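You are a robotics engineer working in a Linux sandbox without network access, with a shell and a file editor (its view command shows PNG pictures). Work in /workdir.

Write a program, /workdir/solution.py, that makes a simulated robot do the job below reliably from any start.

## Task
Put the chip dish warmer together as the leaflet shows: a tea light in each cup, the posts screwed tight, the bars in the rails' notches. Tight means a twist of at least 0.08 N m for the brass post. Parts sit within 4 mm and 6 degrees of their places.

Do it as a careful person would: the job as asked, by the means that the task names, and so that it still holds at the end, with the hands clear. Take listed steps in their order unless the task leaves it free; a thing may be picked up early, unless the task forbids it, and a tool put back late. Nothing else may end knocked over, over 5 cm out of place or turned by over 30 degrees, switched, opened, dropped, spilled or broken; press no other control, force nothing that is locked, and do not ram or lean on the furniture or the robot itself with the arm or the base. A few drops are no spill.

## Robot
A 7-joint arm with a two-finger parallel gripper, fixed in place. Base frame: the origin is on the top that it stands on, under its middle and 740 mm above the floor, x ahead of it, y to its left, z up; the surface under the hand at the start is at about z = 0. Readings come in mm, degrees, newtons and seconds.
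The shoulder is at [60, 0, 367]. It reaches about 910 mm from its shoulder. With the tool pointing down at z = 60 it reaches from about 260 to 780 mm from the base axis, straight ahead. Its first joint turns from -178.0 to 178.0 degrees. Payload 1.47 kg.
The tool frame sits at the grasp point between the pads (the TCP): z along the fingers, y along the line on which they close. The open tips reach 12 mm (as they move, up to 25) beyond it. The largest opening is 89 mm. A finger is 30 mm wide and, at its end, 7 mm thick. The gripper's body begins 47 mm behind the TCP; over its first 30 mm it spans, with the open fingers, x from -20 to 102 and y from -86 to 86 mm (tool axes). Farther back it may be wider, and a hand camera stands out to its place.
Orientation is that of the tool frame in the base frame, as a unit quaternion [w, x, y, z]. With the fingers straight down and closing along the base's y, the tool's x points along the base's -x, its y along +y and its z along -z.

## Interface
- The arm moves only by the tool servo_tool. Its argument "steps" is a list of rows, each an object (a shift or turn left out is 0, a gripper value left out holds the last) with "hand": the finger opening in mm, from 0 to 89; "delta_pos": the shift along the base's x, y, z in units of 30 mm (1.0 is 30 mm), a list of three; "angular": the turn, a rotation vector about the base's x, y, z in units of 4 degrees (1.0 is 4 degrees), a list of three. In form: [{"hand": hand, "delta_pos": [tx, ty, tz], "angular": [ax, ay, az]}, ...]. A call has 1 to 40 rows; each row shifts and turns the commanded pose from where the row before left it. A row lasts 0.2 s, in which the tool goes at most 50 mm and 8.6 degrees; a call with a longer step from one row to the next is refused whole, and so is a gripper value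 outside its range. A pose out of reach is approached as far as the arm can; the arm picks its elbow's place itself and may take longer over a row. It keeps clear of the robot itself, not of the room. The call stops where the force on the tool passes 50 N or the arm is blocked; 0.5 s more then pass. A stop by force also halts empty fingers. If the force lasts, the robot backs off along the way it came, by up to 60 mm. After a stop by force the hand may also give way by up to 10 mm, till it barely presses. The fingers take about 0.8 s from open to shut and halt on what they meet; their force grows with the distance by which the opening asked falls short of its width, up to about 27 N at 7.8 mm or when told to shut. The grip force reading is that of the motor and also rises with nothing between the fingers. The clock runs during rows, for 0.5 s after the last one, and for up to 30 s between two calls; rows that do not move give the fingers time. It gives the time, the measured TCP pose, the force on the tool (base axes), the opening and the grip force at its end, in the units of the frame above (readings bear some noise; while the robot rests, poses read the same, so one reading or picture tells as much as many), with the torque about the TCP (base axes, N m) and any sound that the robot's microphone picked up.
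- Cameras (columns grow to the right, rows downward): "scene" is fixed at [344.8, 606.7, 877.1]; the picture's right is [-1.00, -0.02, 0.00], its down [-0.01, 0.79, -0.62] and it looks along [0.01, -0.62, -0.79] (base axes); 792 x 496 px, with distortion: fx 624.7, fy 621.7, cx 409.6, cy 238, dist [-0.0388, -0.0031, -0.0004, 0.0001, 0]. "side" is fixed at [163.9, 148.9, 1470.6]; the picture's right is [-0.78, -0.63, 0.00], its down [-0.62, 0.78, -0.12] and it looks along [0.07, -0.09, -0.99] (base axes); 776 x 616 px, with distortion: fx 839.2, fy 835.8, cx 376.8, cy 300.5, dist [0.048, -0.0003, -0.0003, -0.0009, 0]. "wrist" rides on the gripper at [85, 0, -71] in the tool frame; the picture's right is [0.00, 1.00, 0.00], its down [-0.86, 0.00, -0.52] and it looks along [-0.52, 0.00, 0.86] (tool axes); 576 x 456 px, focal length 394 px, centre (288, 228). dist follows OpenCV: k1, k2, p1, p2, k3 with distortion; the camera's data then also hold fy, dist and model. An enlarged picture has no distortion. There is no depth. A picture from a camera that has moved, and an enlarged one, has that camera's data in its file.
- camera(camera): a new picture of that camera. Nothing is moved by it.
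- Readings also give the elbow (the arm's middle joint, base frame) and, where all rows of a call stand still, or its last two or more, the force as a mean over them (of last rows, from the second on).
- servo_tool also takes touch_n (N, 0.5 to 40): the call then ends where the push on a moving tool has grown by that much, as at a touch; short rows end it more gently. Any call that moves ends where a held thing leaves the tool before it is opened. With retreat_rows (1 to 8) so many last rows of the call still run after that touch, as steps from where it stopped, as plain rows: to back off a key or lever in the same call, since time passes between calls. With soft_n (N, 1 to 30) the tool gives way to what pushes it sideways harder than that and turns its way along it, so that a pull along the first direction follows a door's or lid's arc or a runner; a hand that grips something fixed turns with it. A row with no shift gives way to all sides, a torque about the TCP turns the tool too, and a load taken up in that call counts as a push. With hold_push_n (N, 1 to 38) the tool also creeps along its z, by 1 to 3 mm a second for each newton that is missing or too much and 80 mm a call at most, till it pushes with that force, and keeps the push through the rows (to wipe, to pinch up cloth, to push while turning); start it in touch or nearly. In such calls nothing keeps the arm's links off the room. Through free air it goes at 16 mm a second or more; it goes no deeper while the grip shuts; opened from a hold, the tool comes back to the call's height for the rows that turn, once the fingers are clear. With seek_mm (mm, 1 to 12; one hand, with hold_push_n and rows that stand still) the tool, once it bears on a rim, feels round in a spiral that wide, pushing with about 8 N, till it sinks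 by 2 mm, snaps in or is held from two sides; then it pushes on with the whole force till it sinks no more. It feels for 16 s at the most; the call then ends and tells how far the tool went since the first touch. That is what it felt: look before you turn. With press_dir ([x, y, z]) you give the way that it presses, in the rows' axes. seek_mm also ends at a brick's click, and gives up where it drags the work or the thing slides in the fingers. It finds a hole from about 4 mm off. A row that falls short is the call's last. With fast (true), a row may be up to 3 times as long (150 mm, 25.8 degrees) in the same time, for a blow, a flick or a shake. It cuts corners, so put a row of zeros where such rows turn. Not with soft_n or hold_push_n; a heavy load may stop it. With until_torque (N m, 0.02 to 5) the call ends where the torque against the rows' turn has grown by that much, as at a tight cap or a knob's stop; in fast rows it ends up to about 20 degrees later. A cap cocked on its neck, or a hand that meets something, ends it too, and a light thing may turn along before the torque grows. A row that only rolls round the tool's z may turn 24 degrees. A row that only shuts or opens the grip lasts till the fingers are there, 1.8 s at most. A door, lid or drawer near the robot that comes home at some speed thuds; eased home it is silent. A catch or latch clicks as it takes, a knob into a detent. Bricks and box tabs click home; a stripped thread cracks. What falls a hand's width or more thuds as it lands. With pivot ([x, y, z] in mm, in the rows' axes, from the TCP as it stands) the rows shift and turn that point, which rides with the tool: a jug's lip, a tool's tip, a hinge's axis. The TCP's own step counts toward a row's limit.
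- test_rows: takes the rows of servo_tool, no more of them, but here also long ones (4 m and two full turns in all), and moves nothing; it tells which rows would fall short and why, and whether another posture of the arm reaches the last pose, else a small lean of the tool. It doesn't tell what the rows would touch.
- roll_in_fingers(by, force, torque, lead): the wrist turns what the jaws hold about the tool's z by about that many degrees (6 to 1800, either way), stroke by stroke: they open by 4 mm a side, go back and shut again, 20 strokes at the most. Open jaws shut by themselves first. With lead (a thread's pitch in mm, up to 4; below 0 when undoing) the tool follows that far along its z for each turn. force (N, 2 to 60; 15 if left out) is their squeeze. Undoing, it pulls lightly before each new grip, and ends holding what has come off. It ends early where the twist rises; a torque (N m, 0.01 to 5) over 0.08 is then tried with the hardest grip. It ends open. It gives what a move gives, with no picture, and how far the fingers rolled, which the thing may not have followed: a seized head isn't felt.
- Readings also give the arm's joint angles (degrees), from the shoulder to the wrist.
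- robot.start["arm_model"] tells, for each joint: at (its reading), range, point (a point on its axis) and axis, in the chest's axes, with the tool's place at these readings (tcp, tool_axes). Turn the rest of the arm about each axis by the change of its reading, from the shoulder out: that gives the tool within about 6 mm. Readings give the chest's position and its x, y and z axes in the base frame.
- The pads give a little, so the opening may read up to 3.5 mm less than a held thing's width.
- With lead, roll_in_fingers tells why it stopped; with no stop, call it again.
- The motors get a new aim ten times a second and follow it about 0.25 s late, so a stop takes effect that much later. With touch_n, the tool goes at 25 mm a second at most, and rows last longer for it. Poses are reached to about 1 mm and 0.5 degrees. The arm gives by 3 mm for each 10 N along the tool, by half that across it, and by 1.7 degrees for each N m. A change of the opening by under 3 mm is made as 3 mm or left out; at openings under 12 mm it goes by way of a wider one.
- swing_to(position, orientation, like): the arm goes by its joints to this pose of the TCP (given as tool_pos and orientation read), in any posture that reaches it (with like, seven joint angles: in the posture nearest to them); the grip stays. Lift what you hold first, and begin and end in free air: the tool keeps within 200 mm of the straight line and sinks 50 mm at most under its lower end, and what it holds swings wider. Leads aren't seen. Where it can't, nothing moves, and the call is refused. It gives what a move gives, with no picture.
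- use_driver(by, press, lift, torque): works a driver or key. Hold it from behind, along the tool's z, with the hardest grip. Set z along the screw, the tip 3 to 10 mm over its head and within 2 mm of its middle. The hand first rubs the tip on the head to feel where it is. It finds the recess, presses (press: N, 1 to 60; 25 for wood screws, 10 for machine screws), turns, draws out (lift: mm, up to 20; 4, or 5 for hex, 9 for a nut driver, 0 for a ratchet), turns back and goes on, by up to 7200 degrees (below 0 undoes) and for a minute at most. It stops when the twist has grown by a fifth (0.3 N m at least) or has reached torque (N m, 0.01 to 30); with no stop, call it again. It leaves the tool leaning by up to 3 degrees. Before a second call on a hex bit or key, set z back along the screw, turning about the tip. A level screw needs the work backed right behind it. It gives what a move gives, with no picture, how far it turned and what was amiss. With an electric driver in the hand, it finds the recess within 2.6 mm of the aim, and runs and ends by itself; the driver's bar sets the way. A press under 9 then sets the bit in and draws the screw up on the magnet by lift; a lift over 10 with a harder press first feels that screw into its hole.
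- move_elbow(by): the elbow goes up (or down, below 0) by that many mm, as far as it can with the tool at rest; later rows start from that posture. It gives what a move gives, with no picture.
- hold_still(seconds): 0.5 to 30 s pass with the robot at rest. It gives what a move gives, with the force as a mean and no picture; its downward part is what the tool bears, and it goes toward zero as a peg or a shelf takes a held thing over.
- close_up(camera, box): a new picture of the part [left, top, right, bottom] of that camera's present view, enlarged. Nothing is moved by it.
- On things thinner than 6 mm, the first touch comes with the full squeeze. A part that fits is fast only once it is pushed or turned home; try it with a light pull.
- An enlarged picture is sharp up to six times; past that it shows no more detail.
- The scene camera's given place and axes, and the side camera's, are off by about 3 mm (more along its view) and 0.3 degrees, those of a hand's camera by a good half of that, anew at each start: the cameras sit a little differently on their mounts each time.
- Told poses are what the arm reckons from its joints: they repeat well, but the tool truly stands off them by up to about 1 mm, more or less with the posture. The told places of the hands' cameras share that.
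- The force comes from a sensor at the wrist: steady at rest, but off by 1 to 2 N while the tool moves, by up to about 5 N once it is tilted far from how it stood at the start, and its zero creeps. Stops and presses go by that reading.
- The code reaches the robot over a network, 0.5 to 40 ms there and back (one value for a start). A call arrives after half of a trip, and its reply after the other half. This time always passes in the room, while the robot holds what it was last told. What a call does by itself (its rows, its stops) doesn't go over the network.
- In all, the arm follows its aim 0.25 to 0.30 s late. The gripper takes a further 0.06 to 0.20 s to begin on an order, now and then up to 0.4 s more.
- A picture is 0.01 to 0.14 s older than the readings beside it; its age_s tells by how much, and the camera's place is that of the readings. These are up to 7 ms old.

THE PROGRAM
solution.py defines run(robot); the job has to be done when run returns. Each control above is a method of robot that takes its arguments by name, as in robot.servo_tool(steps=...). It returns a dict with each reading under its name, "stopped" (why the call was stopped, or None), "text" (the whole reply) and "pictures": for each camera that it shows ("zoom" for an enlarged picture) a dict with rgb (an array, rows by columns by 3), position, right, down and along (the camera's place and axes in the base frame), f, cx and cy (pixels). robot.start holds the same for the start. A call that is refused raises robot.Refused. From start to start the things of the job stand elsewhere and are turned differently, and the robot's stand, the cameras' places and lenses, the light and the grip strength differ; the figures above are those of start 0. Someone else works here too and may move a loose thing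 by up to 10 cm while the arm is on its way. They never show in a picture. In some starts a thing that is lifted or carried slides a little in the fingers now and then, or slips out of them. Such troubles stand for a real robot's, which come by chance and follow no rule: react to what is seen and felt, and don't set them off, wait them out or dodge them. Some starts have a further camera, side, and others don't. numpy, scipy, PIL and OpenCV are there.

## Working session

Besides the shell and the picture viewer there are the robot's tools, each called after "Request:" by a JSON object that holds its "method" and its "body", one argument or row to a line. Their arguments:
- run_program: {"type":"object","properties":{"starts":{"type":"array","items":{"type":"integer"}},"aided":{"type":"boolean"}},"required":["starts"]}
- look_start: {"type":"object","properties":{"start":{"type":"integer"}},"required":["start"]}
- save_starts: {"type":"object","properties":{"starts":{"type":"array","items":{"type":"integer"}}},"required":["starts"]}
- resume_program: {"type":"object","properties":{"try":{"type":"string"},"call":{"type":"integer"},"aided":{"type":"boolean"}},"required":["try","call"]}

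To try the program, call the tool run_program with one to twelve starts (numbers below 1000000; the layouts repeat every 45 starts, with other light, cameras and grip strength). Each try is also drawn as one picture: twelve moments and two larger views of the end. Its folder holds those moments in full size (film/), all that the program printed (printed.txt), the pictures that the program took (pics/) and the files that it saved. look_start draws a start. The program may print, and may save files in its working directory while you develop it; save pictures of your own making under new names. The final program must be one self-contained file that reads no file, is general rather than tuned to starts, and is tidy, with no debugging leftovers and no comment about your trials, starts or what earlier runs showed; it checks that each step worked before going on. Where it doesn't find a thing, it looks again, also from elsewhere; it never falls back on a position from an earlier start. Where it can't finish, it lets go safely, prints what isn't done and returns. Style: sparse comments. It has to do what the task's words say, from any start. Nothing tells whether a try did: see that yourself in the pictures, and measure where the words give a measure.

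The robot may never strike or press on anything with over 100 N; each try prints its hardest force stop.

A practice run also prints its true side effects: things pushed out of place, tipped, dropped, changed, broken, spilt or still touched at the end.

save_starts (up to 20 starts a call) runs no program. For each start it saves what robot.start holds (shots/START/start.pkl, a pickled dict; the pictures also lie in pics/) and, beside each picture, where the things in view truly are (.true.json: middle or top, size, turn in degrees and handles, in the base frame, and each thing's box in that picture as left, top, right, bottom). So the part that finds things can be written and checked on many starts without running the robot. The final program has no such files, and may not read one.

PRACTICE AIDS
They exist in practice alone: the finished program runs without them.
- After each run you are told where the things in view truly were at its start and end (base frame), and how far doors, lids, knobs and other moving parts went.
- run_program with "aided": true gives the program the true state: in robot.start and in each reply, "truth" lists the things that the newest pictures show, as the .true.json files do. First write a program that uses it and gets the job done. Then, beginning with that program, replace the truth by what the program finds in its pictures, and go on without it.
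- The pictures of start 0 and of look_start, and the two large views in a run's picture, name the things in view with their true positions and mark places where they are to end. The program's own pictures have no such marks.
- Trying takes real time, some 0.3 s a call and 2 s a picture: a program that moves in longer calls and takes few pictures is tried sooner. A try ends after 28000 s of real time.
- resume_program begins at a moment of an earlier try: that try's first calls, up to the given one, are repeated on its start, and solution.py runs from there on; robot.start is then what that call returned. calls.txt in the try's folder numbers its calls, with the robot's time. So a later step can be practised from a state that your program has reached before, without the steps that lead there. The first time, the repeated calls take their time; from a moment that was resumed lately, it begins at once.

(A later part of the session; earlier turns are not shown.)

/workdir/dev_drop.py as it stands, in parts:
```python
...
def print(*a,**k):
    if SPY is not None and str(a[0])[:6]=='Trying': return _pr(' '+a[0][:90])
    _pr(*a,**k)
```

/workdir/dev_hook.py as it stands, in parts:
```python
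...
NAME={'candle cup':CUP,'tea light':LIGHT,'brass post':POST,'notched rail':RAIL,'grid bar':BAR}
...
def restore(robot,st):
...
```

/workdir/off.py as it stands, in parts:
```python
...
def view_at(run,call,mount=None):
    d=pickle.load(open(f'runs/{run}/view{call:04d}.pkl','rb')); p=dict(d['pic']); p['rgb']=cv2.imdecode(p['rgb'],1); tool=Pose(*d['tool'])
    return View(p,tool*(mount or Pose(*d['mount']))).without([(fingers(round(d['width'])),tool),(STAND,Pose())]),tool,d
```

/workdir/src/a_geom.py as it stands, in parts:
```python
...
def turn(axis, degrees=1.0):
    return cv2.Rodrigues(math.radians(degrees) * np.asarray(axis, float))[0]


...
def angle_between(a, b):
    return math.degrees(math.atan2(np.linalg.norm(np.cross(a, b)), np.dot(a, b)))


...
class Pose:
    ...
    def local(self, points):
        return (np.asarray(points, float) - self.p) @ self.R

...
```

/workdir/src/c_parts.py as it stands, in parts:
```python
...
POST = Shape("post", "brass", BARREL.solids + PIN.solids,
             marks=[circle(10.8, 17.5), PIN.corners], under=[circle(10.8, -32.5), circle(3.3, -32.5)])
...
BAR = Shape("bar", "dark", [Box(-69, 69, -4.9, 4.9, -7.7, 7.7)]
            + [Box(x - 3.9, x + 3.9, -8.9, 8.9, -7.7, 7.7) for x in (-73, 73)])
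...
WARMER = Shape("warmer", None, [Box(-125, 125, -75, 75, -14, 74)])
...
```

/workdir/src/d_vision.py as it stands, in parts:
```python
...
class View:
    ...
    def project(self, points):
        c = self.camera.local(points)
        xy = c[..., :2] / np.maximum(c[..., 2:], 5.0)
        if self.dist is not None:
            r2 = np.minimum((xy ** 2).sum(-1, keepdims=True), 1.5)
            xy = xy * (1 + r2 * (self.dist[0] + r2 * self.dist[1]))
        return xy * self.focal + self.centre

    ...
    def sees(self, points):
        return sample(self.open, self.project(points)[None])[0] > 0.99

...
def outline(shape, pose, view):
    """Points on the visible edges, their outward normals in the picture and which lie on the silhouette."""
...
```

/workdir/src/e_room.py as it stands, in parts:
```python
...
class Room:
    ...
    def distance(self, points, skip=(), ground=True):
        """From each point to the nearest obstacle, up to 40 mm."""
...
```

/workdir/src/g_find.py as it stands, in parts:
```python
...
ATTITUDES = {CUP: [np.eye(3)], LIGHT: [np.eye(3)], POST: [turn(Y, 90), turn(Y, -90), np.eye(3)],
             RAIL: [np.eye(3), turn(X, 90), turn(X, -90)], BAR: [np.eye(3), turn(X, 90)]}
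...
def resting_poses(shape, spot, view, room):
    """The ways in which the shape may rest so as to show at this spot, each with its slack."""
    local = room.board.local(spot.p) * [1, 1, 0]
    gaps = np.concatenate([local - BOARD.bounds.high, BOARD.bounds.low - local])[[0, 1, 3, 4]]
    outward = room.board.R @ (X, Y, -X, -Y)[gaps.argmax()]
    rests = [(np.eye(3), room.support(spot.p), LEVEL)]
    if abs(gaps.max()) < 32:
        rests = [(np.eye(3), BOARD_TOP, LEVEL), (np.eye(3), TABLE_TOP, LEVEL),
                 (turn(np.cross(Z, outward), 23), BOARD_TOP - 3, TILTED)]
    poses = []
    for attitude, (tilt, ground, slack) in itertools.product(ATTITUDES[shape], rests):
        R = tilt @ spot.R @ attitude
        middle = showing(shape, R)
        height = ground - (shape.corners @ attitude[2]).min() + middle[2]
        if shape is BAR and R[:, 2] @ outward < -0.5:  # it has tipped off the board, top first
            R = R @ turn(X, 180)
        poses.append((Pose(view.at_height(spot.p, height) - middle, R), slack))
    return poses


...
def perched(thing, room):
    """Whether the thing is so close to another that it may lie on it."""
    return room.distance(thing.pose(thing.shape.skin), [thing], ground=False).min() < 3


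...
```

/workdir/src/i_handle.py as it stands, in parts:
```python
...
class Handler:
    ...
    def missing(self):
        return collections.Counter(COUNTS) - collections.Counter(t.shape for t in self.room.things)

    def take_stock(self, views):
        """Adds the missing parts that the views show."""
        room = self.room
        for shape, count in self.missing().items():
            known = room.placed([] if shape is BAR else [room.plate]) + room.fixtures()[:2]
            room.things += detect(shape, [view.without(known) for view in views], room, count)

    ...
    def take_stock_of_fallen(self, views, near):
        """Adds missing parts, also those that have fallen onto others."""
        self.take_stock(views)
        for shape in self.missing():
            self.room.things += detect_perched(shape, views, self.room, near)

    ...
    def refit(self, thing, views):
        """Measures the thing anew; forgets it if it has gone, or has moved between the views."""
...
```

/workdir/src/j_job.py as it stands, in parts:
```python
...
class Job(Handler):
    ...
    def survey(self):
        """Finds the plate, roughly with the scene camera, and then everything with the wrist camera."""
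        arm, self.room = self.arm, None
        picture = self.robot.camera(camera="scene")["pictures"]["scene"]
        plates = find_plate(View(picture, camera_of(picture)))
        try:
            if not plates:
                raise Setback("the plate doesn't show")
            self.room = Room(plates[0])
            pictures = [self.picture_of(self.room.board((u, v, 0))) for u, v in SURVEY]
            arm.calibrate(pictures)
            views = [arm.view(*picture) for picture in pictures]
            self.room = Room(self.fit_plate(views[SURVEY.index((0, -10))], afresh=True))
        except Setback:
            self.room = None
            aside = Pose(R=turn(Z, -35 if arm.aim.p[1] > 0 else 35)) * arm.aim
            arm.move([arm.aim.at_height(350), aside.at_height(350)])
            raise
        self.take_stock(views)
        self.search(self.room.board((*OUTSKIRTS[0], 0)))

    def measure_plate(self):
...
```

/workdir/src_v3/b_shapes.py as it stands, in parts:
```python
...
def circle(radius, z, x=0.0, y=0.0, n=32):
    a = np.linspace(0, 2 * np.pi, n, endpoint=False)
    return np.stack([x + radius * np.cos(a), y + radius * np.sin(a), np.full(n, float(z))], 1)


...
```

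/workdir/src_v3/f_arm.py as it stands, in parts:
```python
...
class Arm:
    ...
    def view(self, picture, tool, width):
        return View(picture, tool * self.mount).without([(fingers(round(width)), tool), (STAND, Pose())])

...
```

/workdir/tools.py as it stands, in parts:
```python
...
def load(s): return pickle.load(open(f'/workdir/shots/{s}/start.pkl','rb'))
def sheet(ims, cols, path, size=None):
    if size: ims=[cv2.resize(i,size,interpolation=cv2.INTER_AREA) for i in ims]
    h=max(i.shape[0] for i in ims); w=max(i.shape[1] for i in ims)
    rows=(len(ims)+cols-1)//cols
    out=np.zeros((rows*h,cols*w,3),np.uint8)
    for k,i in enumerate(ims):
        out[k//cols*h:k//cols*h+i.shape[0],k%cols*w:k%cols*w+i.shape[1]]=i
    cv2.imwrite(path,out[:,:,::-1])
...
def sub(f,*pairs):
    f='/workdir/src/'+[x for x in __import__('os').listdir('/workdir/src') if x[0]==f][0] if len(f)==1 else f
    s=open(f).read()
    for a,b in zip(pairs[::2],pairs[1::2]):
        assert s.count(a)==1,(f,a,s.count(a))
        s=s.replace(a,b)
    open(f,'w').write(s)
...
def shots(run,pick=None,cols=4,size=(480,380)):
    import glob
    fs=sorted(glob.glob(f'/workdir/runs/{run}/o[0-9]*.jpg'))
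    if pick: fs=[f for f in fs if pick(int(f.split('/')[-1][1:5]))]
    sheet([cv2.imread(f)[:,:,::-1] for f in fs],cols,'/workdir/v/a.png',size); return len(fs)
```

```bash
cd /workdir && ls runs | grep "^05[678]" | tr '\n' ' '; cat res.py; cat off.py; grep -n "above\|seek\|load\|seated\|stopped" runs/057_*156/log.txt | tail -50 | cut -c1-190
```

```text
056_start126 056_start129 056_start130 056_start131 056_start132 056_start134 056_start137 056_start138 056_start139 056_start145 056_start146 056_start147 057_start136 057_start140 057_start143 057_start151 057_start155 057_start156 057_start158 057_start159 057_start160 057_start167 057_start172 057_start173 058_start126 058_start129 058_start130 058_start134 058_start136 058_start137 058_start139 058_start146 058_start158 058_start172 import sys,glob,re
for pat in sys.argv[1:]:
  for d in sorted(glob.glob(f'runs/{pat}*')):
    print('==',d)
    for l in open((glob.glob(d+'/log.txt')+[d+'/printed.txt'])[0]):
        l=l.rstrip()
        m=re.search(r'e\[\s*(\S+)\s+(\S+)\s+(\S+?)\s*\]',l)
        big=m and max(abs(float(x)) for x in m.groups())>2.2
        a=re.search(r'above (\S+)',l)
        sh=re.search(r'shift \[\s*(\S+)\s+(\S+)\s+(\S+?)\s*\]',l)
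        pl=re.search(r'plate \[\s*(\S+)\s+(\S+)',l)
        sc=re.search(r' s(0\.\d+)|True (0\.\d+)',l)
        if (big or any(k in l for k in ('Trying','Stopping','stopped','SWING','MISPRED','False','NO WAY','SOUND','ssembled','nstalled','cpu','Error','line ','stock','screwed','survey','slide','RESYNC','REFUSED','REACH','dragged')) or a and abs(float(a[1]))>2 
            or sh and max(abs(float(x)) for x in sh.groups())>2.5 or pl and max(abs(float(x)) for x in pl.groups())>2.5 or sc and float(sc[1] or sc[2])<0.24): print(l[:230])
from tools import *
G={}; exec(source()+open('dev_hook.py').read(),G); globals().update(G)
import time,glob
np.set_printoptions(suppress=True,linewidth=200)
def job_at(run,call):
    st=pickle.load(open(f'runs/{run}/state{call}.pkl','rb'))
    class R: start=load(0)
    return restore(R,st)
def view_at(run,call,mount=None):
    d=pickle.load(open(f'runs/{run}/view{call:04d}.pkl','rb')); p=dict(d['pic']); p['rgb']=cv2.imdecode(p['rgb'],1); tool=Pose(*d['tool'])
    return View(p,tool*(mount or Pose(*d['mount']))).without([(fingers(round(d['width'])),tool),(STAND,Pose())]),tool,d
52:  #104 seated tea light True 0.79 f0.97 [-0.7 -0.2  0.9] [ 0.4  0.  -0.3] 
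57:  #115 load post shift [-0.3  0.  -0.1] [-0.1  0.1  0. ]  w 21.2 s0.47 f0.92
59:  #118 above -0.1 F [ 1.2 -0.2 -3.2] J [-92.  56.  74. 148. -82.  53.  52.]
61:  #134 seated post True 0.48 f0.83 [-0.3  0.3  0.9] [-0.3 -0.3  0.1] 
67:  #144 load post shift [-0.5 -0.  -0. ] [ 0.  0. -0.]  w 21.2 s0.67 f0.76
68:  #146 above 0.0 F [ 0.7 -0.6  0. ] J [ 23.  46.   4. 103. -15.  70.  -8.]
73:  #158 load post shift [-0.3 -0.1 -0.1] [ 0.1  0.1 -0. ]  w 21.2 s0.42 f0.89
75:  #163 above 8.8 F [ 0.5 -0.7 -2. ] J [ 74. -44. -96. 168. -84.  44.  60.]
76:  #164 servo_tool stopped: stopped in row 3: it sank and bears again, or is held from two sides; the commanded pose is now the measured o [0.5, -1.2, -0.3]
78:  #180 seated post True 0.45 f0.69 [-0.5  0.3  0.3] [-0.5 -0.3  0.2] 
83:  #188 servo_tool stopped: stopped in row 4: the held thing left the tool; the commanded pose is now the measured one [0.9, -0.3, -0.3]
84:Trying again: stopped in row 4: the held thing left the tool; the commanded pose is now the measured one.
91:  #202 load post shift [0.8 0.  1.5] [ 0.  -4.3 -0.2]  w 21.2 s0.51 f0.86
92:  #204 above 0.1 F [ 0.7 -0.6 -0.1] J [ 118.  -68. -112.  144.  -99.   57.   67.]
97:  #213 load post shift [-0.3 -0.1  0.1] [-0.   0.2 -0. ]  w 21.2 s0.42 f0.95
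98:  #215 above 0.6 F [ 1.1 -0.8 -0.9] J [ 153.  -64. -124.  152. -140.   97.  148.]
102:  #224 load post shift [-0.2  0.  -0.2] [-0.   0.2  0. ]  w 21.2 s0.50 f0.93
104:  #229 above -0.2 F [ 1.3 -0.8 -3.3] J [  48.  -61. -104.  148.  -84.   59.   54.]
106:  #245 seated post True 0.46 f0.83 [ 0.5 -0.7  0.8] [-0.5  0.4 -0.1] 
111:  #253 load post shift [ 0.3 -0.1 -0.1] [ 0.   0.1 -0. ]  w 21.2 s0.47 f0.75
112:  #255 above -0.2 F [ 0.7 -0.4 -0.3] J [ 120.  -72. -110.  149. -119.   69.  110.]
118:  #266 load post shift [ 0.1 -0.  -0. ] [ 0.  0. -0.]  w 21.2 s0.83 f0.83
119:  #268 above 0.0 F [ 1.2 -0.8  0.2] J [ 148.  -70. -120.  102.  -50.   84.   37.]
123:  #277 load post shift [-0.5  0.1 -0.1] [0.1 0.1 0. ]  w 21.2 s0.45 f0.93
125:  #281 above -0.2 F [ 1.3 -0.6 -1.2] J [  19.  -57. -100.  167.  -91.   56.   65.]
127:  #297 seated post True 0.44 f0.80 [ 0.2 -0.   0.8] [-0.3  0.3  0.2] 
131:  #303 load rail shift [-0.2 -0.1 -0.2] [ 0.   0.  -0.3]  w 22.0 s0.32 f0.29
133:  #305 above 6.2 F [ 1.9  0.6 -2.9] J [ 60. -52. -97. 153. -76.  53. 142.]
134:  #307 seated rail True 0.46 f0.71 [ 0.1 -0.2  1.1] [-0.4  0.5  0.4] 
138:  #313 load rail shift [-1.   0.   0.2] [-0.   0.2 -0. ]  w 22.0 s0.25 f0.11
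140:  #315 above 13.1 F [ 1.6  0.7 -2.6] J [  14.  -65. -100.  169.  -61.   53.  100.]
141:  #316 servo_tool stopped: stopped in row 3: it sank and bears again, or is held from two sides; the commanded pose is now the measured o [0.7, -1.2, -2.3]
142:  #318 seated rail True 0.40 f0.49 [ 1.2 -0.1  0.6] [-0.5  0.1  0.3] 
146:  #324 load bar shift [-0.1 -0.2 -0. ] [-0.   0.  -0.1]  w 10.1 s0.24 f1.00
148:  #329 above 6.9 F [ 1.4 -0.4 -2.4] J [ 41. -48. -88. 164. -74.  50.  45.]
149:  #330 servo_tool stopped: stopped in row 3: it sank and bears again, or is held from two sides; the commanded pose is now the measured o [1.6, -0.1, -2.6]
150:  #332 seated bar True 0.26 f0.99 [-2.9  1.8  0.2] [ 0.6  1.6 -0. ] 
154:  #338 load bar shift [ 0.4  0.1 -0.1] [ 0.  -1.5  0. ]  w 10.1 s0.40 f0.98
156:  #343 above 4.4 F [ 1.2 -0.8 -2.6] J [ 57. -22. -86. 161. -38.  36.  33.]
157:  #346 seated bar True 0.27 f0.99 [ 1.2 -0.5  0.7] [ 0.   0.1 -0.7] 
162:  #353 load bar shift [-0.4 -0.3  0. ] [-0.  -0.1 -0.1]  w 10.1 s0.36 f0.99
164:  #358 above 7.6 F [ 1.4 -0.7 -2.6] J [ 43. -38. -91. 156. -56.  52.  28.]
165:  #361 seated bar True 0.26 f0.99 [-0.1  0.2  0.3] [-0.2 -0.1 -0.3] 
170:  #368 load bar shift [ 1.9 -0.1  0. ] [-0.  -0.1 -0. ]  w 10.1 s0.24 f1.00
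172:  #373 above 0.2 F [ 1.3 -0.7 -2.5] J [ 51. -12. -70. 167. -32.  20.  38.]
173:  #375 seated bar True 0.32 f0.98 [-0.1  0.9  1. ] [ 0.2  0.7 -0.1] 
176:  #377 seated bar True 0.31 f0.98 [-0.6  1.  -0.3] [0.  1.9 0.3] 
177:  #377 seated bar True 0.30 f0.98 [-0.1  0.1  0.1] [-0.9 -0.1  0.3] 
178:  #377 seated bar True 0.37 f0.97 [ 0.4  0.6 -0.5] [1.8 0.9 0.1] 
179:  #377 seated bar True 0.36 f0.97 [-1.7  0.2 -0.4] [-1.2 -0.5 -0. ] 
```

```bash
cd /workdir && sed -n 128,175p runs/057_start156/log.txt | cut -c1-170; sed -n '300,336p' runs/057_start156/calls.txt | cut -c1-200
```

```text
-- #297 t=618 insert
  #299 refit rail  s0.51 f0.72 
  #301 picked rail at [ 121. -459.   18.] lean 0 twist -38 w 22.0 Fz -2.5
  #303 load rail shift [-0.2 -0.1 -0.2] [ 0.   0.  -0.3]  w 22.0 s0.32 f0.29
  #303 plate [-1.1 -0.  -0. ] -0.11 s0.66 f0.98
  #305 above 6.2 F [ 1.9  0.6 -2.9] J [ 60. -52. -97. 153. -76.  53. 142.]
  #307 seated rail True 0.46 f0.71 [ 0.1 -0.2  1.1] [-0.4  0.5  0.4] 
-- #307 t=637 insert
  #309 refit rail  s0.42 f0.48 
  #311 picked rail at [ 122. -335.   18.] lean -30 twist -55 w 22.0 Fz -2.7
  #313 load rail shift [-1.   0.   0.2] [-0.   0.2 -0. ]  w 22.0 s0.25 f0.11
  #313 plate [-0.   0.6 -0. ] 0.43 s0.74 f0.98
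  #315 above 13.1 F [ 1.6  0.7 -2.6] J [  14.  -65. -100.  169.  -61.   53.  100.]
  #316 servo_tool stopped: stopped in row 3: it sank and bears again, or is held from two sides; the commanded pose is now the measured o [0.7, -1.2, -2.3]
  #318 seated rail True 0.40 f0.49 [ 1.2 -0.1  0.6] [-0.5  0.1  0.3] 
-- #318 t=664 insert
  #320 refit bar  s0.49 f0.95 
  #322 picked bar at [  20. -270.   18.] lean -0 twist 54 w 10.1 Fz -2.7
  #324 load bar shift [-0.1 -0.2 -0. ] [-0.   0.  -0.1]  w 10.1 s0.24 f1.00
  #324 plate [ 1.3 -0.5  0. ] -0.14 s0.45 f0.98
  #329 above 6.9 F [ 1.4 -0.4 -2.4] J [ 41. -48. -88. 164. -74.  50.  45.]
  #330 servo_tool stopped: stopped in row 3: it sank and bears again, or is held from two sides; the commanded pose is now the measured o [1.6, -0.1, -2.6]
  #332 seated bar True 0.26 f0.99 [-2.9  1.8  0.2] [ 0.6  1.6 -0. ] 
-- #332 t=691 insert
  #334 refit bar  s0.52 f0.97 
  #336 picked bar at [  60. -230.   18.] lean -10 twist 45 w 10.1 Fz -2.8
  #338 load bar shift [ 0.4  0.1 -0.1] [ 0.  -1.5  0. ]  w 10.1 s0.40 f0.98
  #338 plate [ 0.1  0.  -0. ] -0.0 s0.67 f0.98
  #343 above 4.4 F [ 1.2 -0.8 -2.6] J [ 57. -22. -86. 161. -38.  36.  33.]
  #346 seated bar True 0.27 f0.99 [ 1.2 -0.5  0.7] [ 0.   0.1 -0.7] 
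-- #346 t=728 insert
  #348 refit bar  s0.51 f0.98 
  #350 picked bar at [ 100. -191.   18.] lean -10 twist 34 w 10.1 Fz -2.5
  #351 RESYNC [-0.1  0.  -2. ] [0.  0.  0.3] [ 37. -40. -83. 156. -53.  57.  25.]
  #353 load bar shift [-0.4 -0.3  0. ] [-0.  -0.1 -0.1]  w 10.1 s0.36 f0.99
  #353 plate [0.2 0.2 0. ] -0.06 s0.65 f0.97
  #358 above 7.6 F [ 1.4 -0.7 -2.6] J [ 43. -38. -91. 156. -56.  52.  28.]
  #361 seated bar True 0.26 f0.99 [-0.1  0.2  0.3] [-0.2 -0.1 -0.3] 
-- #361 t=765 insert
  #362 RESYNC [-0.9  1.2 -1.9] [-0.5 -0.1  0.4] [   2.  -60. -113.  125.  -55.   64.  -45.]
  #364 refit bar  s0.53 f0.94 
  #366 picked bar at [ -49. -358.   15.] lean 5 twist 76 w 10.1 Fz -3.1
  #368 load bar shift [ 1.9 -0.1  0. ] [-0.  -0.1 -0. ]  w 10.1 s0.24 f1.00
  #368 plate [-0.4 -0.4  0. ] -0.05 s0.46 f0.98
  #373 above 0.2 F [ 1.3 -0.7 -2.5] J [ 51. -12. -70. 167. -32.  20.  38.]
  #375 seated bar True 0.32 f0.98 [-0.1  0.9  1. ] [ 0.2  0.7 -0.1] 
-- #375 t=788 insert
  #377 plate [ 0.2  1.1 -0.2] 0.02 s0.28 f0.95
300 624.3 s servo_tool
301 626.3 s servo_tool
302 630.5 s servo_tool
303 630.5 s camera
304 632.3 s servo_tool
305 634.7 s servo_tool
306 636.9 s servo_tool
307 636.9 s camera
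308 640.3 s servo_tool
309 640.3 s camera
310 643.1 s servo_tool
311 644.9 s servo_tool
312 648.4 s servo_tool
313 648.4 s camera
314 650.2 s servo_tool
315 651.7 s servo_tool
316 661.6 s servo_tool
317 663.6 s servo_tool
318 663.6 s camera
319 667.3 s servo_tool
320 667.3 s camera
321 670.1 s servo_tool
322 671.8 s servo_tool
323 675.0 s servo_tool
324 675.0 s camera
325 676.8 s servo_tool
326 677.5 s servo_tool
327 678.3 s servo_tool
328 679.1 s servo_tool
329 680.4 s servo_tool
330 689.0 s servo_tool
331 690.9 s servo_tool
332 691.0 s camera
333 694.0 s servo_tool
334 694.0 s camera
335 696.7 s servo_tool
336 698.5 s servo_tool
```

```bash
cd /workdir && grep -n -B4 -A6 "Trying" runs/057_start173/log.txt | head -44 | cut -c1-190; echo ======; grep -n -B4 -A6 "grip missed" runs/057_start167/log.txt runs/057_start140/log.txt | cut -d/ -f3- | cut -c1-190
```

```text
17-  #44 dragged ((108.0, -56.0, 0), array([ 368.05425882, -105.59443084,   24.00876202]))
18-  #46 plate [  4.1 -14.   -0.2] -5.87 s0.38 f0.98
19--- #46 t=103 slide_plate
20-  #48 refit cup  s0.49 f0.90 
21:Trying again: stopped in row 10: the force on the tool changed by as much as was asked; the commanded pose now lies on the row's line, as far along as the tool got.
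22-  #54 plate [0.4 0.1 0. ] 0.04 s0.36 f0.98
23-  stock [('rai', 132, -414, 18), ('rai', 87, -369, 18), ('bar', -55, -344, 18), ('bar', 24, -265, 19), ('bar', 64, -225, 18), ('bar', -16, -304, 18), ('cup', 551, 64, 18), ('pos', 371, 18
24--- #54 t=114 recover
25-  #56 refit cup  s0.49 f0.91 
26-  #58 servo_tool stopped: stopped in row 4: the held thing left the tool; the commanded pose is now the measured one [0.2, -0.2, -0.2]
27:Trying again: stopped in row 4: the held thing left the tool; the commanded pose is now the measured one.
28-  #64 plate [-0.4  0.2  0. ] -0.07 s0.35 f0.98
29-  stock [('rai', 132, -414, 18), ('rai', 87, -369, 18), ('bar', -55, -344, 18), ('bar', 24, -265, 19), ('bar', 64, -225, 18), ('bar', -16, -304, 18), ('pos', 371, 189, 21), ('pos', 343, 1
30--- #64 t=129 recover
31-  #66 refit cup  s0.49 f0.91 
32-  #68 picked cup at [445. -37.  17.] lean 0 twist 6 w 46.0 Fz -0.3
33-  #70 load cup shift [-0.2 -0.   0.3] [-0.   0.1 -0. ]  w 46.0 s0.53 f0.99
--
38-  #77 refit cup  s0.42 f0.43 
39-  #79 picked cup at [552.  61.  17.] lean 0 twist 23 w 45.3 Fz -0.5
40-  #81 load cup shift [0.1 0.  0.2] [ 0. -0. -0.]  w 45.3 s0.51 f0.99
41-  #81 plate [-1.3  0.4 -0. ] 0.07 s0.46 f0.99
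42:Trying again: stopped in row 5: the force on the tool changed by as much as was asked; the commanded pose now lies on the row's line, as far along as the tool got.
43-  #85 load cup shift [2.2 0.1 1.5] [-0.2 -3.7 -0. ]  w 44.9 s0.31 f0.85
44-  #87 above 5.6 F [ 0.4  0.3 -0.4] J [  94.  -55. -118.  138.  -86.   44.   35.]
45--- #88 t=168 set down
46-  #93 plate [1.1 0.5 0. ] 0.07 s0.36 f0.98
47-  #93 seated cup False 0.10 f0.00 [ 0.1  0.2 -0. ] [-0.2 -0.   0. ] 
48-  stock [('rai', 132, -414, 18), ('rai', 87, -369, 18), ('bar', -55, -344, 18), ('bar', 24, -265, 19), ('bar', 64, -225, 18), ('bar', -16, -304, 18), ('pos', 371, 189, 21), ('pos', 343, 1
--
135-  #287 refit post  s0.66 f0.91 pin 0.62
136-  #289 SWING True [ 97. -65. -45. 152. -43.  82.  40.] -> [-45.  44. 127. 140. -35.  74.  31.] off 1.0 4s w89
137-  #291 refit post  s0.41 f0.82 s0.57 f0.90 pin 0.54
138-  #293 servo_tool stopped: stopped in row 4: the held thing left the tool; the commanded pose is now the measured one [1.4, 0.9, -0.7]
139:Trying again: stopped in row 4: the held thing left the tool; the commanded pose is now the measured one.
140-  #299 plate [-0.2  0.1 -0. ] -0.09 s0.40 f0.98
141-  stock [('rai', 132, -414, 18), ('rai', 87, -369, 18), ('bar', -55, -344, 18), ('bar', 24, -265, 19), ('bar', 64, -225, 18), ('bar', -16, -304, 18), ('pos', 282, 167, 11)]
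142--- #299 t=606 recover
143-  #301 refit post  s0.62 f0.93 pin 0.60
144-  #303 SWING True [-87.  63. 136. 152. -41.  80.  38.] -> [-63.  52. 123. 139. -42.  79.  37.] off 0.0 1s w89
145-  #306 refit post  s0.48 f0.91 s0.54 f0.92 pin 0.62
--
159-  #317 SWING True [ 36.  32. -19.  80.  12. 115.   2.] -> [103. -56. -58. 139. -46.  83.  41.] off 5.0 2s w37
160-  #319 refit post  s0.50 f0.92 
======
log.txt-92-  #201 seated post True 0.47 f0.74 [-1.2  0.2  0.3] [-0.2 -0.1 -0. ] 
log.txt-93--- #201 t=402 insert
log.txt-94-  #203 refit post  s0.33 f0.85 
log.txt-95-  #205 refit post  s0.21 f0.81 s0.26 f0.86 
log.txt:96:Trying again: the grip missed the post.
log.txt-97-  #214 plate [-1.1  0.9 -0.1] 0.12 s0.40 f0.98
log.txt-98-  stock [('rai', 132, -415, 18), ('rai', 87, -369, 17), ('bar', -15, -305, 18), ('bar', -55, -344, 18), ('bar', 64, -225, 18), ('bar', 24, -265, 18), ('pos', 323, 118, 21), ('pos'
log.txt-99--- #214 t=418 recover
log.txt-100-  #216 refit post  s0.52 f0.94 pin 0.61
log.txt-101-  #218 refit post  s0.46 f0.94 s0.52 f0.94 pin 0.63
log.txt-102-  #220 picked post at [323. 118.  21.] lean -35 twist 2 w 21.4 Fz -1.3
--
log.txt-32-  #60 above -0.0 F [-0.3 -0.4  0.9] J [  76.  -53. -111.  158.  -92.   48.   24.]
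log.txt-33-  #62 seated cup True 0.56 f0.98 [ 0.6 -0.1 -0.2] [0.1 0.2 0.1] 
log.txt-34--- #62 t=126 insert
log.txt-35-  #64 refit tea light  s0.52 f1.00 
log.txt:36:Trying again: the grip missed the tea light.
log.txt-37-  #72 plate [ 0.2 -0.5 -0.1] -0.12 s0.39 f0.99
log.txt-38-  stock [('rai', 137, -400, 18), ('rai', 123, -335, 18), ('bar', -65, -364, 9), ('bar', 100, -191, 18), ('bar', 60, -231, 18), ('bar', 21, -271, 18), ('pos', 340, 85, 42), ('pos',
log.txt-39--- #72 t=140 recover
log.txt-40-  #74 refit tea light  s0.60 f1.00 
log.txt-41-  #76 picked tea light at [481. 100.  20.] lean 0 twist 1 w 38.0 Fz 0.0
log.txt-42-  #78 load tea light shift [-0.6 -0.  -0.1] [-0.  0.  0.]  w 38.0 s0.59 f0.94
```

```bash
cd /workdir && sed -n 14,60p runs/057_start173/log.txt | cut -c1-170; grep -v "^ *#" runs/057_start173/printed.txt | tail -22 | cut -c1-260
```

```text
  #33 dragged ((-108.0, -56.0, 0), array([ 229.4133212 , -271.22863747,   24.00523176]))
  #35 plate [ -4.1 -28.3  -0.1] 11.43 s0.38 f0.98
  #37 plate [-0.8 -0.1  0. ] -0.21 s0.38 f0.99
  #44 dragged ((108.0, -56.0, 0), array([ 368.05425882, -105.59443084,   24.00876202]))
  #46 plate [  4.1 -14.   -0.2] -5.87 s0.38 f0.98
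-- #46 t=103 slide_plate
  #48 refit cup  s0.49 f0.90 
Trying again: stopped in row 10: the force on the tool changed by as much as was asked; the commanded pose now lies on the row's line, as far along as the tool got.
  #54 plate [0.4 0.1 0. ] 0.04 s0.36 f0.98
  stock [('rai', 132, -414, 18), ('rai', 87, -369, 18), ('bar', -55, -344, 18), ('bar', 24, -265, 19), ('bar', 64, -225, 18), ('bar', -16, -304, 18), ('cup', 551, 64, 18)
-- #54 t=114 recover
  #56 refit cup  s0.49 f0.91 
  #58 servo_tool stopped: stopped in row 4: the held thing left the tool; the commanded pose is now the measured one [0.2, -0.2, -0.2]
Trying again: stopped in row 4: the held thing left the tool; the commanded pose is now the measured one.
  #64 plate [-0.4  0.2  0. ] -0.07 s0.35 f0.98
  stock [('rai', 132, -414, 18), ('rai', 87, -369, 18), ('bar', -55, -344, 18), ('bar', 24, -265, 19), ('bar', 64, -225, 18), ('bar', -16, -304, 18), ('pos', 371, 189, 21
-- #64 t=129 recover
  #66 refit cup  s0.49 f0.91 
  #68 picked cup at [445. -37.  17.] lean 0 twist 6 w 46.0 Fz -0.3
  #70 load cup shift [-0.2 -0.   0.3] [-0.   0.1 -0. ]  w 46.0 s0.53 f0.99
  #70 plate [ 0.5 -0.9  0. ] -0.0 s0.51 f0.99
  #73 above 0.3 F [-0.1  0.2  0.4] J [  39.  -42. -114.  160.  -91.   38.   55.]
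  #75 seated cup True 0.54 f1.00 [-0.  -0.1  0. ] [ 0.5 -0.3  0. ] 
-- #75 t=146 insert
  #77 refit cup  s0.42 f0.43 
  #79 picked cup at [552.  61.  17.] lean 0 twist 23 w 45.3 Fz -0.5
  #81 load cup shift [0.1 0.  0.2] [ 0. -0. -0.]  w 45.3 s0.51 f0.99
  #81 plate [-1.3  0.4 -0. ] 0.07 s0.46 f0.99
Trying again: stopped in row 5: the force on the tool changed by as much as was asked; the commanded pose now lies on the row's line, as far along as the tool got.
  #85 load cup shift [2.2 0.1 1.5] [-0.2 -3.7 -0. ]  w 44.9 s0.31 f0.85
  #87 above 5.6 F [ 0.4  0.3 -0.4] J [  94.  -55. -118.  138.  -86.   44.   35.]
-- #88 t=168 set down
  #93 plate [1.1 0.5 0. ] 0.07 s0.36 f0.98
  #93 seated cup False 0.10 f0.00 [ 0.1  0.2 -0. ] [-0.2 -0.   0. ] 
  stock [('rai', 132, -414, 18), ('rai', 87, -369, 18), ('bar', -55, -344, 18), ('bar', 24, -265, 19), ('bar', 64, -225, 18), ('bar', -16, -304, 18), ('pos', 371, 189, 21
-- #93 t=173 recover
  #95 refit cup  s0.45 f0.88 
  #97 picked cup at [442. -91.  17.] lean -0 twist 29 w 46.0 Fz -0.3
  #99 load cup shift [0.1 0.  0.2] [ 0.  0. -0.]  w 45.5 s0.50 f0.98
  #99 plate [-0.6 -0.1 -0.1] -0.1 s0.46 f0.99
  #101 above 0.5 F [0.3 0.2 0.4] J [  49.  -45. -112.  162.  -92.   40.    7.]
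  #103 seated cup True 0.50 f1.00 [-0.7  0.4  0.3] [ 0.2  0.2 -0. ] 
-- #103 t=189 insert
  #105 SWING True [ 17. -64. -42. 153. -36.  85. -16.] -> [ 102.   52. -123.  139.   42.   80.  -38.] off 1.0 4s w61
  #107 refit cup  s0.46 f0.91 
  #110 picked cup at [554. -49.  14.] lean -3 twist 70 w 46.5 Fz -0.1
  #112 load cup shift [-1.   0.1 -0. ] [-0. -0.  0.]  w 46.5 s0.48 f0.99
```

```bash
cd /workdir && python3 -c "
from tools import *
print(shots('057_start173',lambda c:c in (48,56,66,77,81,85),cols=3,size=(576,456)))"
```

```text
6
```

View /workdir/v/a.png

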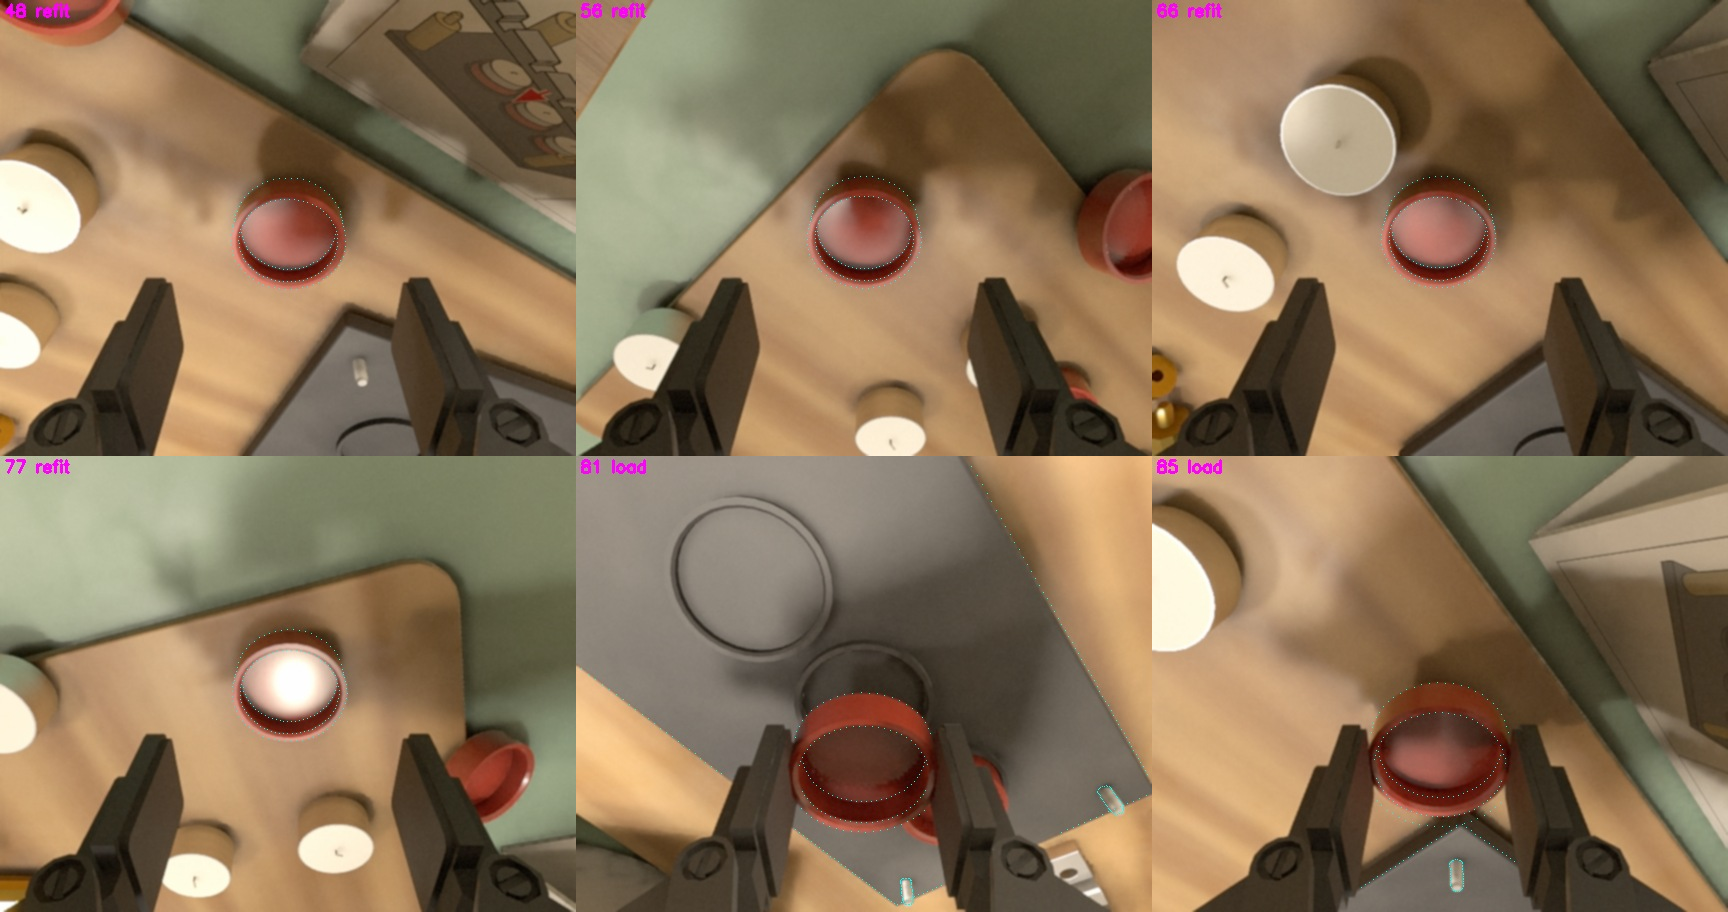

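```bash
cd /workdir && cat > t41.py <<'EOF'
from off import *
from builtins import print
import re,sys,os
def cases():
    for d in sorted(glob.glob('runs/058_*')+glob.glob('runs/06[0-9]_*')):
        if not os.path.exists(d+'/log.txt'): continue
        calls=sorted(int(re.findall(r'fallen(\d+)',f)[0]) for f in glob.glob(d+'/fallen*.pkl'))
        for l in open(d+'/log.txt'):
            m=re.match(r'\s*#(\d+) DROP (\D+) \[',l)
            if m:
                c=[k for k in calls if k>int(m[1])]
                if c: yield d[5:],c[0],m[2]
def load_case(run,call):
    st=pickle.load(open(f'runs/{run}/fallen{call}.pkl','rb'))
    class R: start=load(0)
    job=restore(R,st); calls,near=pickle.load(open(f'runs/{run}/near{call}.pkl','rb'))
    vs=[view_at(run,c) for c in calls]
    T={(t['name'],tuple(t['centre'])):t for v in vs for t in v[2]['truth'] or [] if t['name'] in NAME}
    return job,[v[0] for v in vs],near,list(T.values())
def judge(job,views,T,kind):
    r=job.room; out=[]
    for t in T:
        sh=NAME[t['name']]
        if sh.name!=kind: continue
        xs=[x for x in r.things if x.shape is sh]
        x=min(xs,key=lambda x:np.linalg.norm(x.pose.p-t['centre']),default=None); e=np.linalg.norm(x.pose.p-t['centre']) if x else 99
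        loc=r.plate.pose.local(t['centre'])
        if x and x.seat and e<3: continue
        if e>3 or (WARMER.distance(loc*[1,1,0])<60) or t['tilt']>4 and sh is not POST:
            out.append(f"{loc.round()} tilt {t['tilt']:.0f}/{angle_between(x.pose.R[:,2],Z) if x else 0:.0f} e {e:.1f}{' SEAT' if x and x.seat else ''}")
    return out
if __name__=='__main__':
    for run,call,kind in cases():
        if len(sys.argv)>1 and kind not in sys.argv[1:]: continue
        job,views,near,T=load_case(run,call); t0=time.time()
        job.take_stock_of_fallen(views[:3],near)
        print(run[-3:],call,kind,judge(job,views,T,kind),f'{time.time()-t0:.0f}s',flush=True)
EOF
python3 t41.py
```

```text
  stock 16Traceback (most recent call last):
  File "/workdir/t41.py", line 36, in <module>
    job.take_stock_of_fallen(views[:3],near)
    ~~~~~~~~~~~~~~~~~~~~~~~~^^^^^^^^^^^^^^^^
  File "<string>", line 1352, in take_stock_of_fallen
  File "<string>", line 1847, in g
  File "<string>", line 1884, in <lambda>
  File "<string>", line 1827, in overlay
AttributeError: 'NoneType' object has no attribute 'n'
```

```bash
cd /workdir && sed -i "s/^import re,sys,os/import re,sys,os\nG['overlay']=lambda *a: None; G['print']=lambda *a,**k: None/" t41.py && python3 t41.py
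```

```text
126 63 cup ['[  86. -111.   -7.] tilt 0/0 e 0.9'] 0s
126 106 tea light ['[ 331. -251.   -8.] tilt 24/23 e 1.0', '[178.  -7.  -4.] tilt 0/0 e 0.9', '[-39. -33.  17.] tilt 28/0 e 8.3'] 0s
126 261 post ['[-92. -94.  19.] tilt 0/0 e 0.6'] 1s
126 366 rail ['[-125.  -23.   11.] tilt 90/90 e 50.9'] 4s
129 70 cup ['[ 151. -123.   -7.] tilt 0/0 e 0.9'] 0s
129 99 tea light ['[166. -82.  -4.] tilt 0/0 e 0.9'] 0s
129 261 post ['[-99. -98.  -3.] tilt 90/90 e 0.2'] 1s
129 395 rail ['[-106.   32.   13.] tilt 46/90 e 14.7'] 3s
129 461 bar ['[-135.   27.   -6.] tilt 0/0 e 0.9'] 2s
129 490 bar ['[-73.  21.  70.] tilt 47/7 e 4.7', '[-135.   27.   -5.] tilt 0/0 e 0.9'] 6s
130 60 cup ['[104. -38.  14.] tilt 19/5 e 5.4'] 1s
130 88 tea light ['[ 65. -93.   2.] tilt 26/0 e 6.6', '[176. -40.  -4.] tilt 0/0 e 1.5'] 0s
130 205 post ['[148.  29.  19.] tilt 0/0 e 1.0', '[224. 126. -12.] tilt 86/90 e 106.0'] 2s
130 354 rail ['[-156.  -23.    5.] tilt 5/4 e 4.2'] 4s
130 472 bar ['[-15.  -1.  44.] tilt 28/0 e 123.1', '[-127.    6.   -6.] tilt 0/0 e 1.7'] 1s
130 510 bar ['[-170.   37.   -6.] tilt 0/0 e 1.3', '[-35.   2.  47.] tilt 91/0 e 106.9', '[-15.  -6.  42.] tilt 27/0 e 123.0', '[-127.    7.   -6.] tilt 0/0 e 1.5'] 8s
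134 65 cup ['[ 75. -97.   0.] tilt 20/5 e 5.0', '[388. -88.  -9.] tilt 25/26 e 1.7'] 0s
134 130 tea light ['[106. -37.  15.] tilt 22/0 e 5.9'] 0s
134 175 post ['[172. -45.  19.] tilt 0/0 e 1.0'] 1s
134 374 rail ['[ -54. -104.   -6.] tilt 180/0 e 0.7'] 5s
136 74 cup ['[148. -83.  -7.] tilt 0/0 e 0.3'] 0s
136 101 tea light ['[388. -36.  -6.] tilt 33/33 e 3.6', '[-22. -59.  10.] tilt 0/3 e 1.7'] 0s
136 169 post ['[150. -51.  19.] tilt 0/0 e 0.7'] 1s
136 373 rail ['[-117.  -22.    9.] tilt 180/0 e 131.0 SEAT'] 3s
137 54 cup ['[ 13. -58.   7.] tilt 0/0 e 0.7'] 0s
137 118 tea light [] 0s
137 194 post ['[176.  15.  19.] tilt 0/0 e 1.1'] 2s
137 321 rail ['[  7. -97.  -6.] tilt 0/0 e 0.8'] 4s
137 497 bar ['[-138.   31.   -6.] tilt 0/0 e 0.6'] 2s
137 563 bar ['[-98. -29.  73.] tilt 38/0 e 37.6 SEAT'] 6s
139 68 cup ['[ 83. -29.  11.] tilt 7/6 e 0.5'] 0s
139 105 tea light ['[ 45. -48.  11.] tilt 0/5 e 1.1'] 0s
139 162 post ['[180. -33.  19.] tilt 0/0 e 2.1', '[296.  99. -13.] tilt 90/90 e 15.7'] 2s
139 382 rail ['[-137.   16.   19.] tilt 12/11 e 50.9'] 18s
146 56 cup ['[140. -80.   1.] tilt 23/0 e 8.2'] 0s
146 117 tea light ['[157. -26.  -4.] tilt 0/3 e 1.1'] 2s
146 250 post ['[-125. -115.   12.] tilt 41/90 e 17.1'] 1s
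158 63 cup ['[158. -41.  -7.] tilt 0/1 e 2.7'] 2s
158 99 tea light ['[396. -76.  -6.] tilt 34/26 e 1.4', '[ 50. -71.  10.] tilt 0/0 e 1.2'] 0s
158 294 post ['[177. -16.  19.] tilt 0/0 e 1.5'] 1s
158 339 rail ['[-137.  -13.    4.] tilt 174/92 e 5.0'] 4s
172 88 cup ['[108. -85.   3.] tilt 29/0 e 11.2', '[  71. -111.   -7.] tilt 0/0 e 0.5'] 0s
172 139 tea light ['[116. -46.  16.] tilt 27/0 e 7.1'] 0s
172 319 post ['[-46. -87.  19.] tilt 0/0 e 1.3'] 1s
172 429 rail ['[-86. -32.  10.] tilt 14/90 e 22.7'] 3s
```

```bash
cd /workdir && python3 - <<'EOF'
import glob,re,collections
C=collections.Counter()
for d in sorted(glob.glob('runs/0[45]*')):
    if d[5:8]=='058': continue
    f=(glob.glob(d+'/log.txt')+[d+'/printed.txt'])[0]
    last=None;out=[]
    for l in open(f):
        m=re.match(r'\s*#(\d+) (refit|picked|load) (cup|tea light|post|rail|bar)',l)
        if m: last=(m[2],m[3])
        m=re.match(r'\s*#(\d+) \S+ stopped: stopped in row (\d+): the held thing left',l)
        if m: out.append(f'{last[1]}/{last[0]}/r{m[2]}'); C[last]+=1
        elif 'slipped out' in l: out.append(f'{last[1]}/{last[0]}/silent'); C[last]+=1
    if out: print(d[5:],out)
print(C)
EOF
```

```text
040_start66 ['post/picked/r5']
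040_start73 ['post/picked/r5']
042_start59 ['post/load/r2']
045_start57 ['post/picked/r8', 'bar/picked/r1']
045_start69 ['post/picked/r1', 'bar/picked/r5']
046_start48 ['bar/picked/r7']
046_start58 ['post/picked/r11', 'post/picked/r2']
046_start63 ['post/picked/r13']
046_start77 ['post/refit/r4']
046_start82 ['bar/picked/r4']
046_start88 ['post/picked/r12', 'rail/refit/r4']
046_start98 ['bar/picked/r4', 'bar/picked/r8']
049_start26 ['post/picked/r5', 'post/picked/r8', 'post/picked/r4', 'rail/picked/r5']
049_start35 ['cup/picked/r6']
049_start6 ['bar/picked/r4']
049_start63 ['cup/refit/r4']
054_start26 ['rail/refit/r4']
056_start138 ['cup/picked/r4', 'bar/refit/r4']
057_start155 ['bar/picked/r5', 'bar/picked/r6']
057_start156 ['post/refit/r4']
057_start159 ['bar/picked/r1']
057_start173 ['cup/refit/r4', 'post/refit/r4', 'post/picked/r5', 'bar/picked/r10']
Counter({('picked', 'post'): 12, ('picked', 'bar'): 11, ('refit', 'post'): 3, ('refit', 'rail'): 2, ('picked', 'cup'): 2, ('refit', 'cup'): 2, ('load', 'post'): 1, ('picked', 'rail'): 1, ('refit', 'bar'): 1})
```

```bash
cd /workdir && rm -rf src_v4 && cp -r src src_v4 && python3 - <<'EOF'
from tools import *
sub('g','''    poses = []
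    for attitude, z in itertools.product(ATTITUDES[shape][:2 if shape is POST else 3], range(22, 115, 7)):
''','''    attitudes = {POST: ATTITUDES[POST][:2], BAR: [turn(X, roll) for roll in (0, 90, -45, 45)]}
    poses = []
    for attitude, z in itertools.product(attitudes.get(shape, ATTITUDES[shape]), range(22, 115, 7)):
''')
sub('i','''        self.take_stock(views)
        for shape in self.missing():
''','''        known = len(self.room.things)
        self.take_stock(views)
        for thing in self.room.things[known:]:
            if perched(thing, self.room):
                with contextlib.suppress(Setback):
                    self.refit(thing, [view for view in views if view.sees(thing.pose.p[None])[0]] or views)
        for shape in self.missing():
''')
EOF
sed -i "s/^G\['overlay'\]/G['sf']=lambda *a: ''; G['err']=lambda *a: ''; G['SPY']=type('S',(),dict(n=0,truth=None)); G['overlay']/" t41.py; python3 t41.py | grep -v "tilt 0/[0-3] e [012]\..'\] "
```

```text
126 106 tea light ['[ 331. -251.   -8.] tilt 24/23 e 1.0', '[178.  -7.  -4.] tilt 0/0 e 0.9', '[-39. -33.  17.] tilt 28/28 e 0.4'] 0s
126 366 rail ['[-125.  -23.   11.] tilt 90/90 e 50.9'] 5s
129 261 post ['[-99. -98.  -3.] tilt 90/90 e 0.2'] 1s
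129 395 rail ['[-106.   32.   13.] tilt 46/90 e 7.9'] 4s
129 461 bar ['[-135.   27.   -6.] tilt 0/0 e 118.9'] 6s
130 60 cup ['[104. -38.  14.] tilt 19/17 e 1.5'] 1s
130 205 post ['[148.  29.  19.] tilt 0/0 e 1.0', '[224. 126. -12.] tilt 86/90 e 106.1'] 2s
130 354 rail ['[-156.  -23.    5.] tilt 5/5 e 1.6'] 5s
134 65 cup ['[ 75. -97.   0.] tilt 20/18 e 0.6', '[388. -88.  -9.] tilt 25/26 e 1.7'] 0s
134 130 tea light ['[106. -37.  15.] tilt 22/23 e 1.2'] 0s
134 374 rail ['[ -54. -104.   -6.] tilt 180/0 e 0.7'] 4s
136 101 tea light ['[388. -36.  -6.] tilt 33/33 e 3.6', '[-22. -59.  10.] tilt 0/4 e 1.9'] 0s
136 373 rail ['[-117.  -22.    9.] tilt 180/0 e 131.0 SEAT'] 19s
137 118 tea light [] 0s
137 563 bar ['[-98. -29.  73.] tilt 38/0 e 37.6 SEAT'] 7s
139 68 cup ['[ 83. -29.  11.] tilt 7/8 e 0.3'] 0s
139 105 tea light ['[ 45. -48.  11.] tilt 0/5 e 1.2'] 0s
139 162 post ['[180. -33.  19.] tilt 0/0 e 2.1', '[296.  99. -13.] tilt 90/90 e 15.7'] 1s
139 382 rail ['[-137.   16.   19.] tilt 12/11 e 50.9'] 16s
146 56 cup ['[140. -80.   1.] tilt 23/24 e 0.8'] 0s
146 250 post ['[-125. -115.   12.] tilt 41/35 e 3.0'] 2s
158 339 rail ['[-137.  -13.    4.] tilt 174/92 e 12.3'] 6s
172 139 tea light ['[116. -46.  16.] tilt 27/28 e 1.8'] 0s
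172 429 rail ['[-86. -32.  10.] tilt 14/0 e 101.2 SEAT'] 18s
```

```bash
cd /workdir && cat > t42.py <<'EOF'
from t41 import *
ims=[]
for a in sys.argv[1:]:
    run,call=a.split(':'); run=glob.glob(f'runs/0[56]*_start{run}')[-1][5:]; call=int(call)
    job,views,near,T=load_case(run,call)
    job.take_stock_of_fallen(views[:3],near)
    kind=[k for r,c,k in cases() if r==run and c==call][0]
    print(run,call,judge(job,views,T,kind))
    for v in views[:3]:
        im=np.ascontiguousarray((255*(v.rgb/255.)**.7).astype(np.uint8))
        for t in job.room.things:
            if not t.seat and t.shape.name==kind:
                for u,w in v.project(outline(t.shape,t.pose,v)[0]): cv2.circle(im,(int(u+.5),int(w+.5)),1,(0,255,255),-1)
        cv2.putText(im,a,(4,16),0,.55,(255,0,255),2); ims.append(im)
sheet(ims,3,'v/a.png',(520,412))
EOF
python3 t42.py 126:366 139:382 129:490 137:563
```

```text
Traceback (most recent call last):
  File "/workdir/t42.py", line 5, in <module>
    job,views,near,T=load_case(run,call)
                     ~~~~~~~~~^^^^^^^^^^
  File "/workdir/t41.py", line 15, in load_case
    st=pickle.load(open(f'runs/{run}/fallen{call}.pkl','rb'))
                   ~~~~^^^^^^^^^^^^^^^^^^^^^^^^^^^^^^^^^^^^^
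FileNotFoundError: [Errno 2] No such file or directory: 'runs/056_start126/fallen366.pkl'
```

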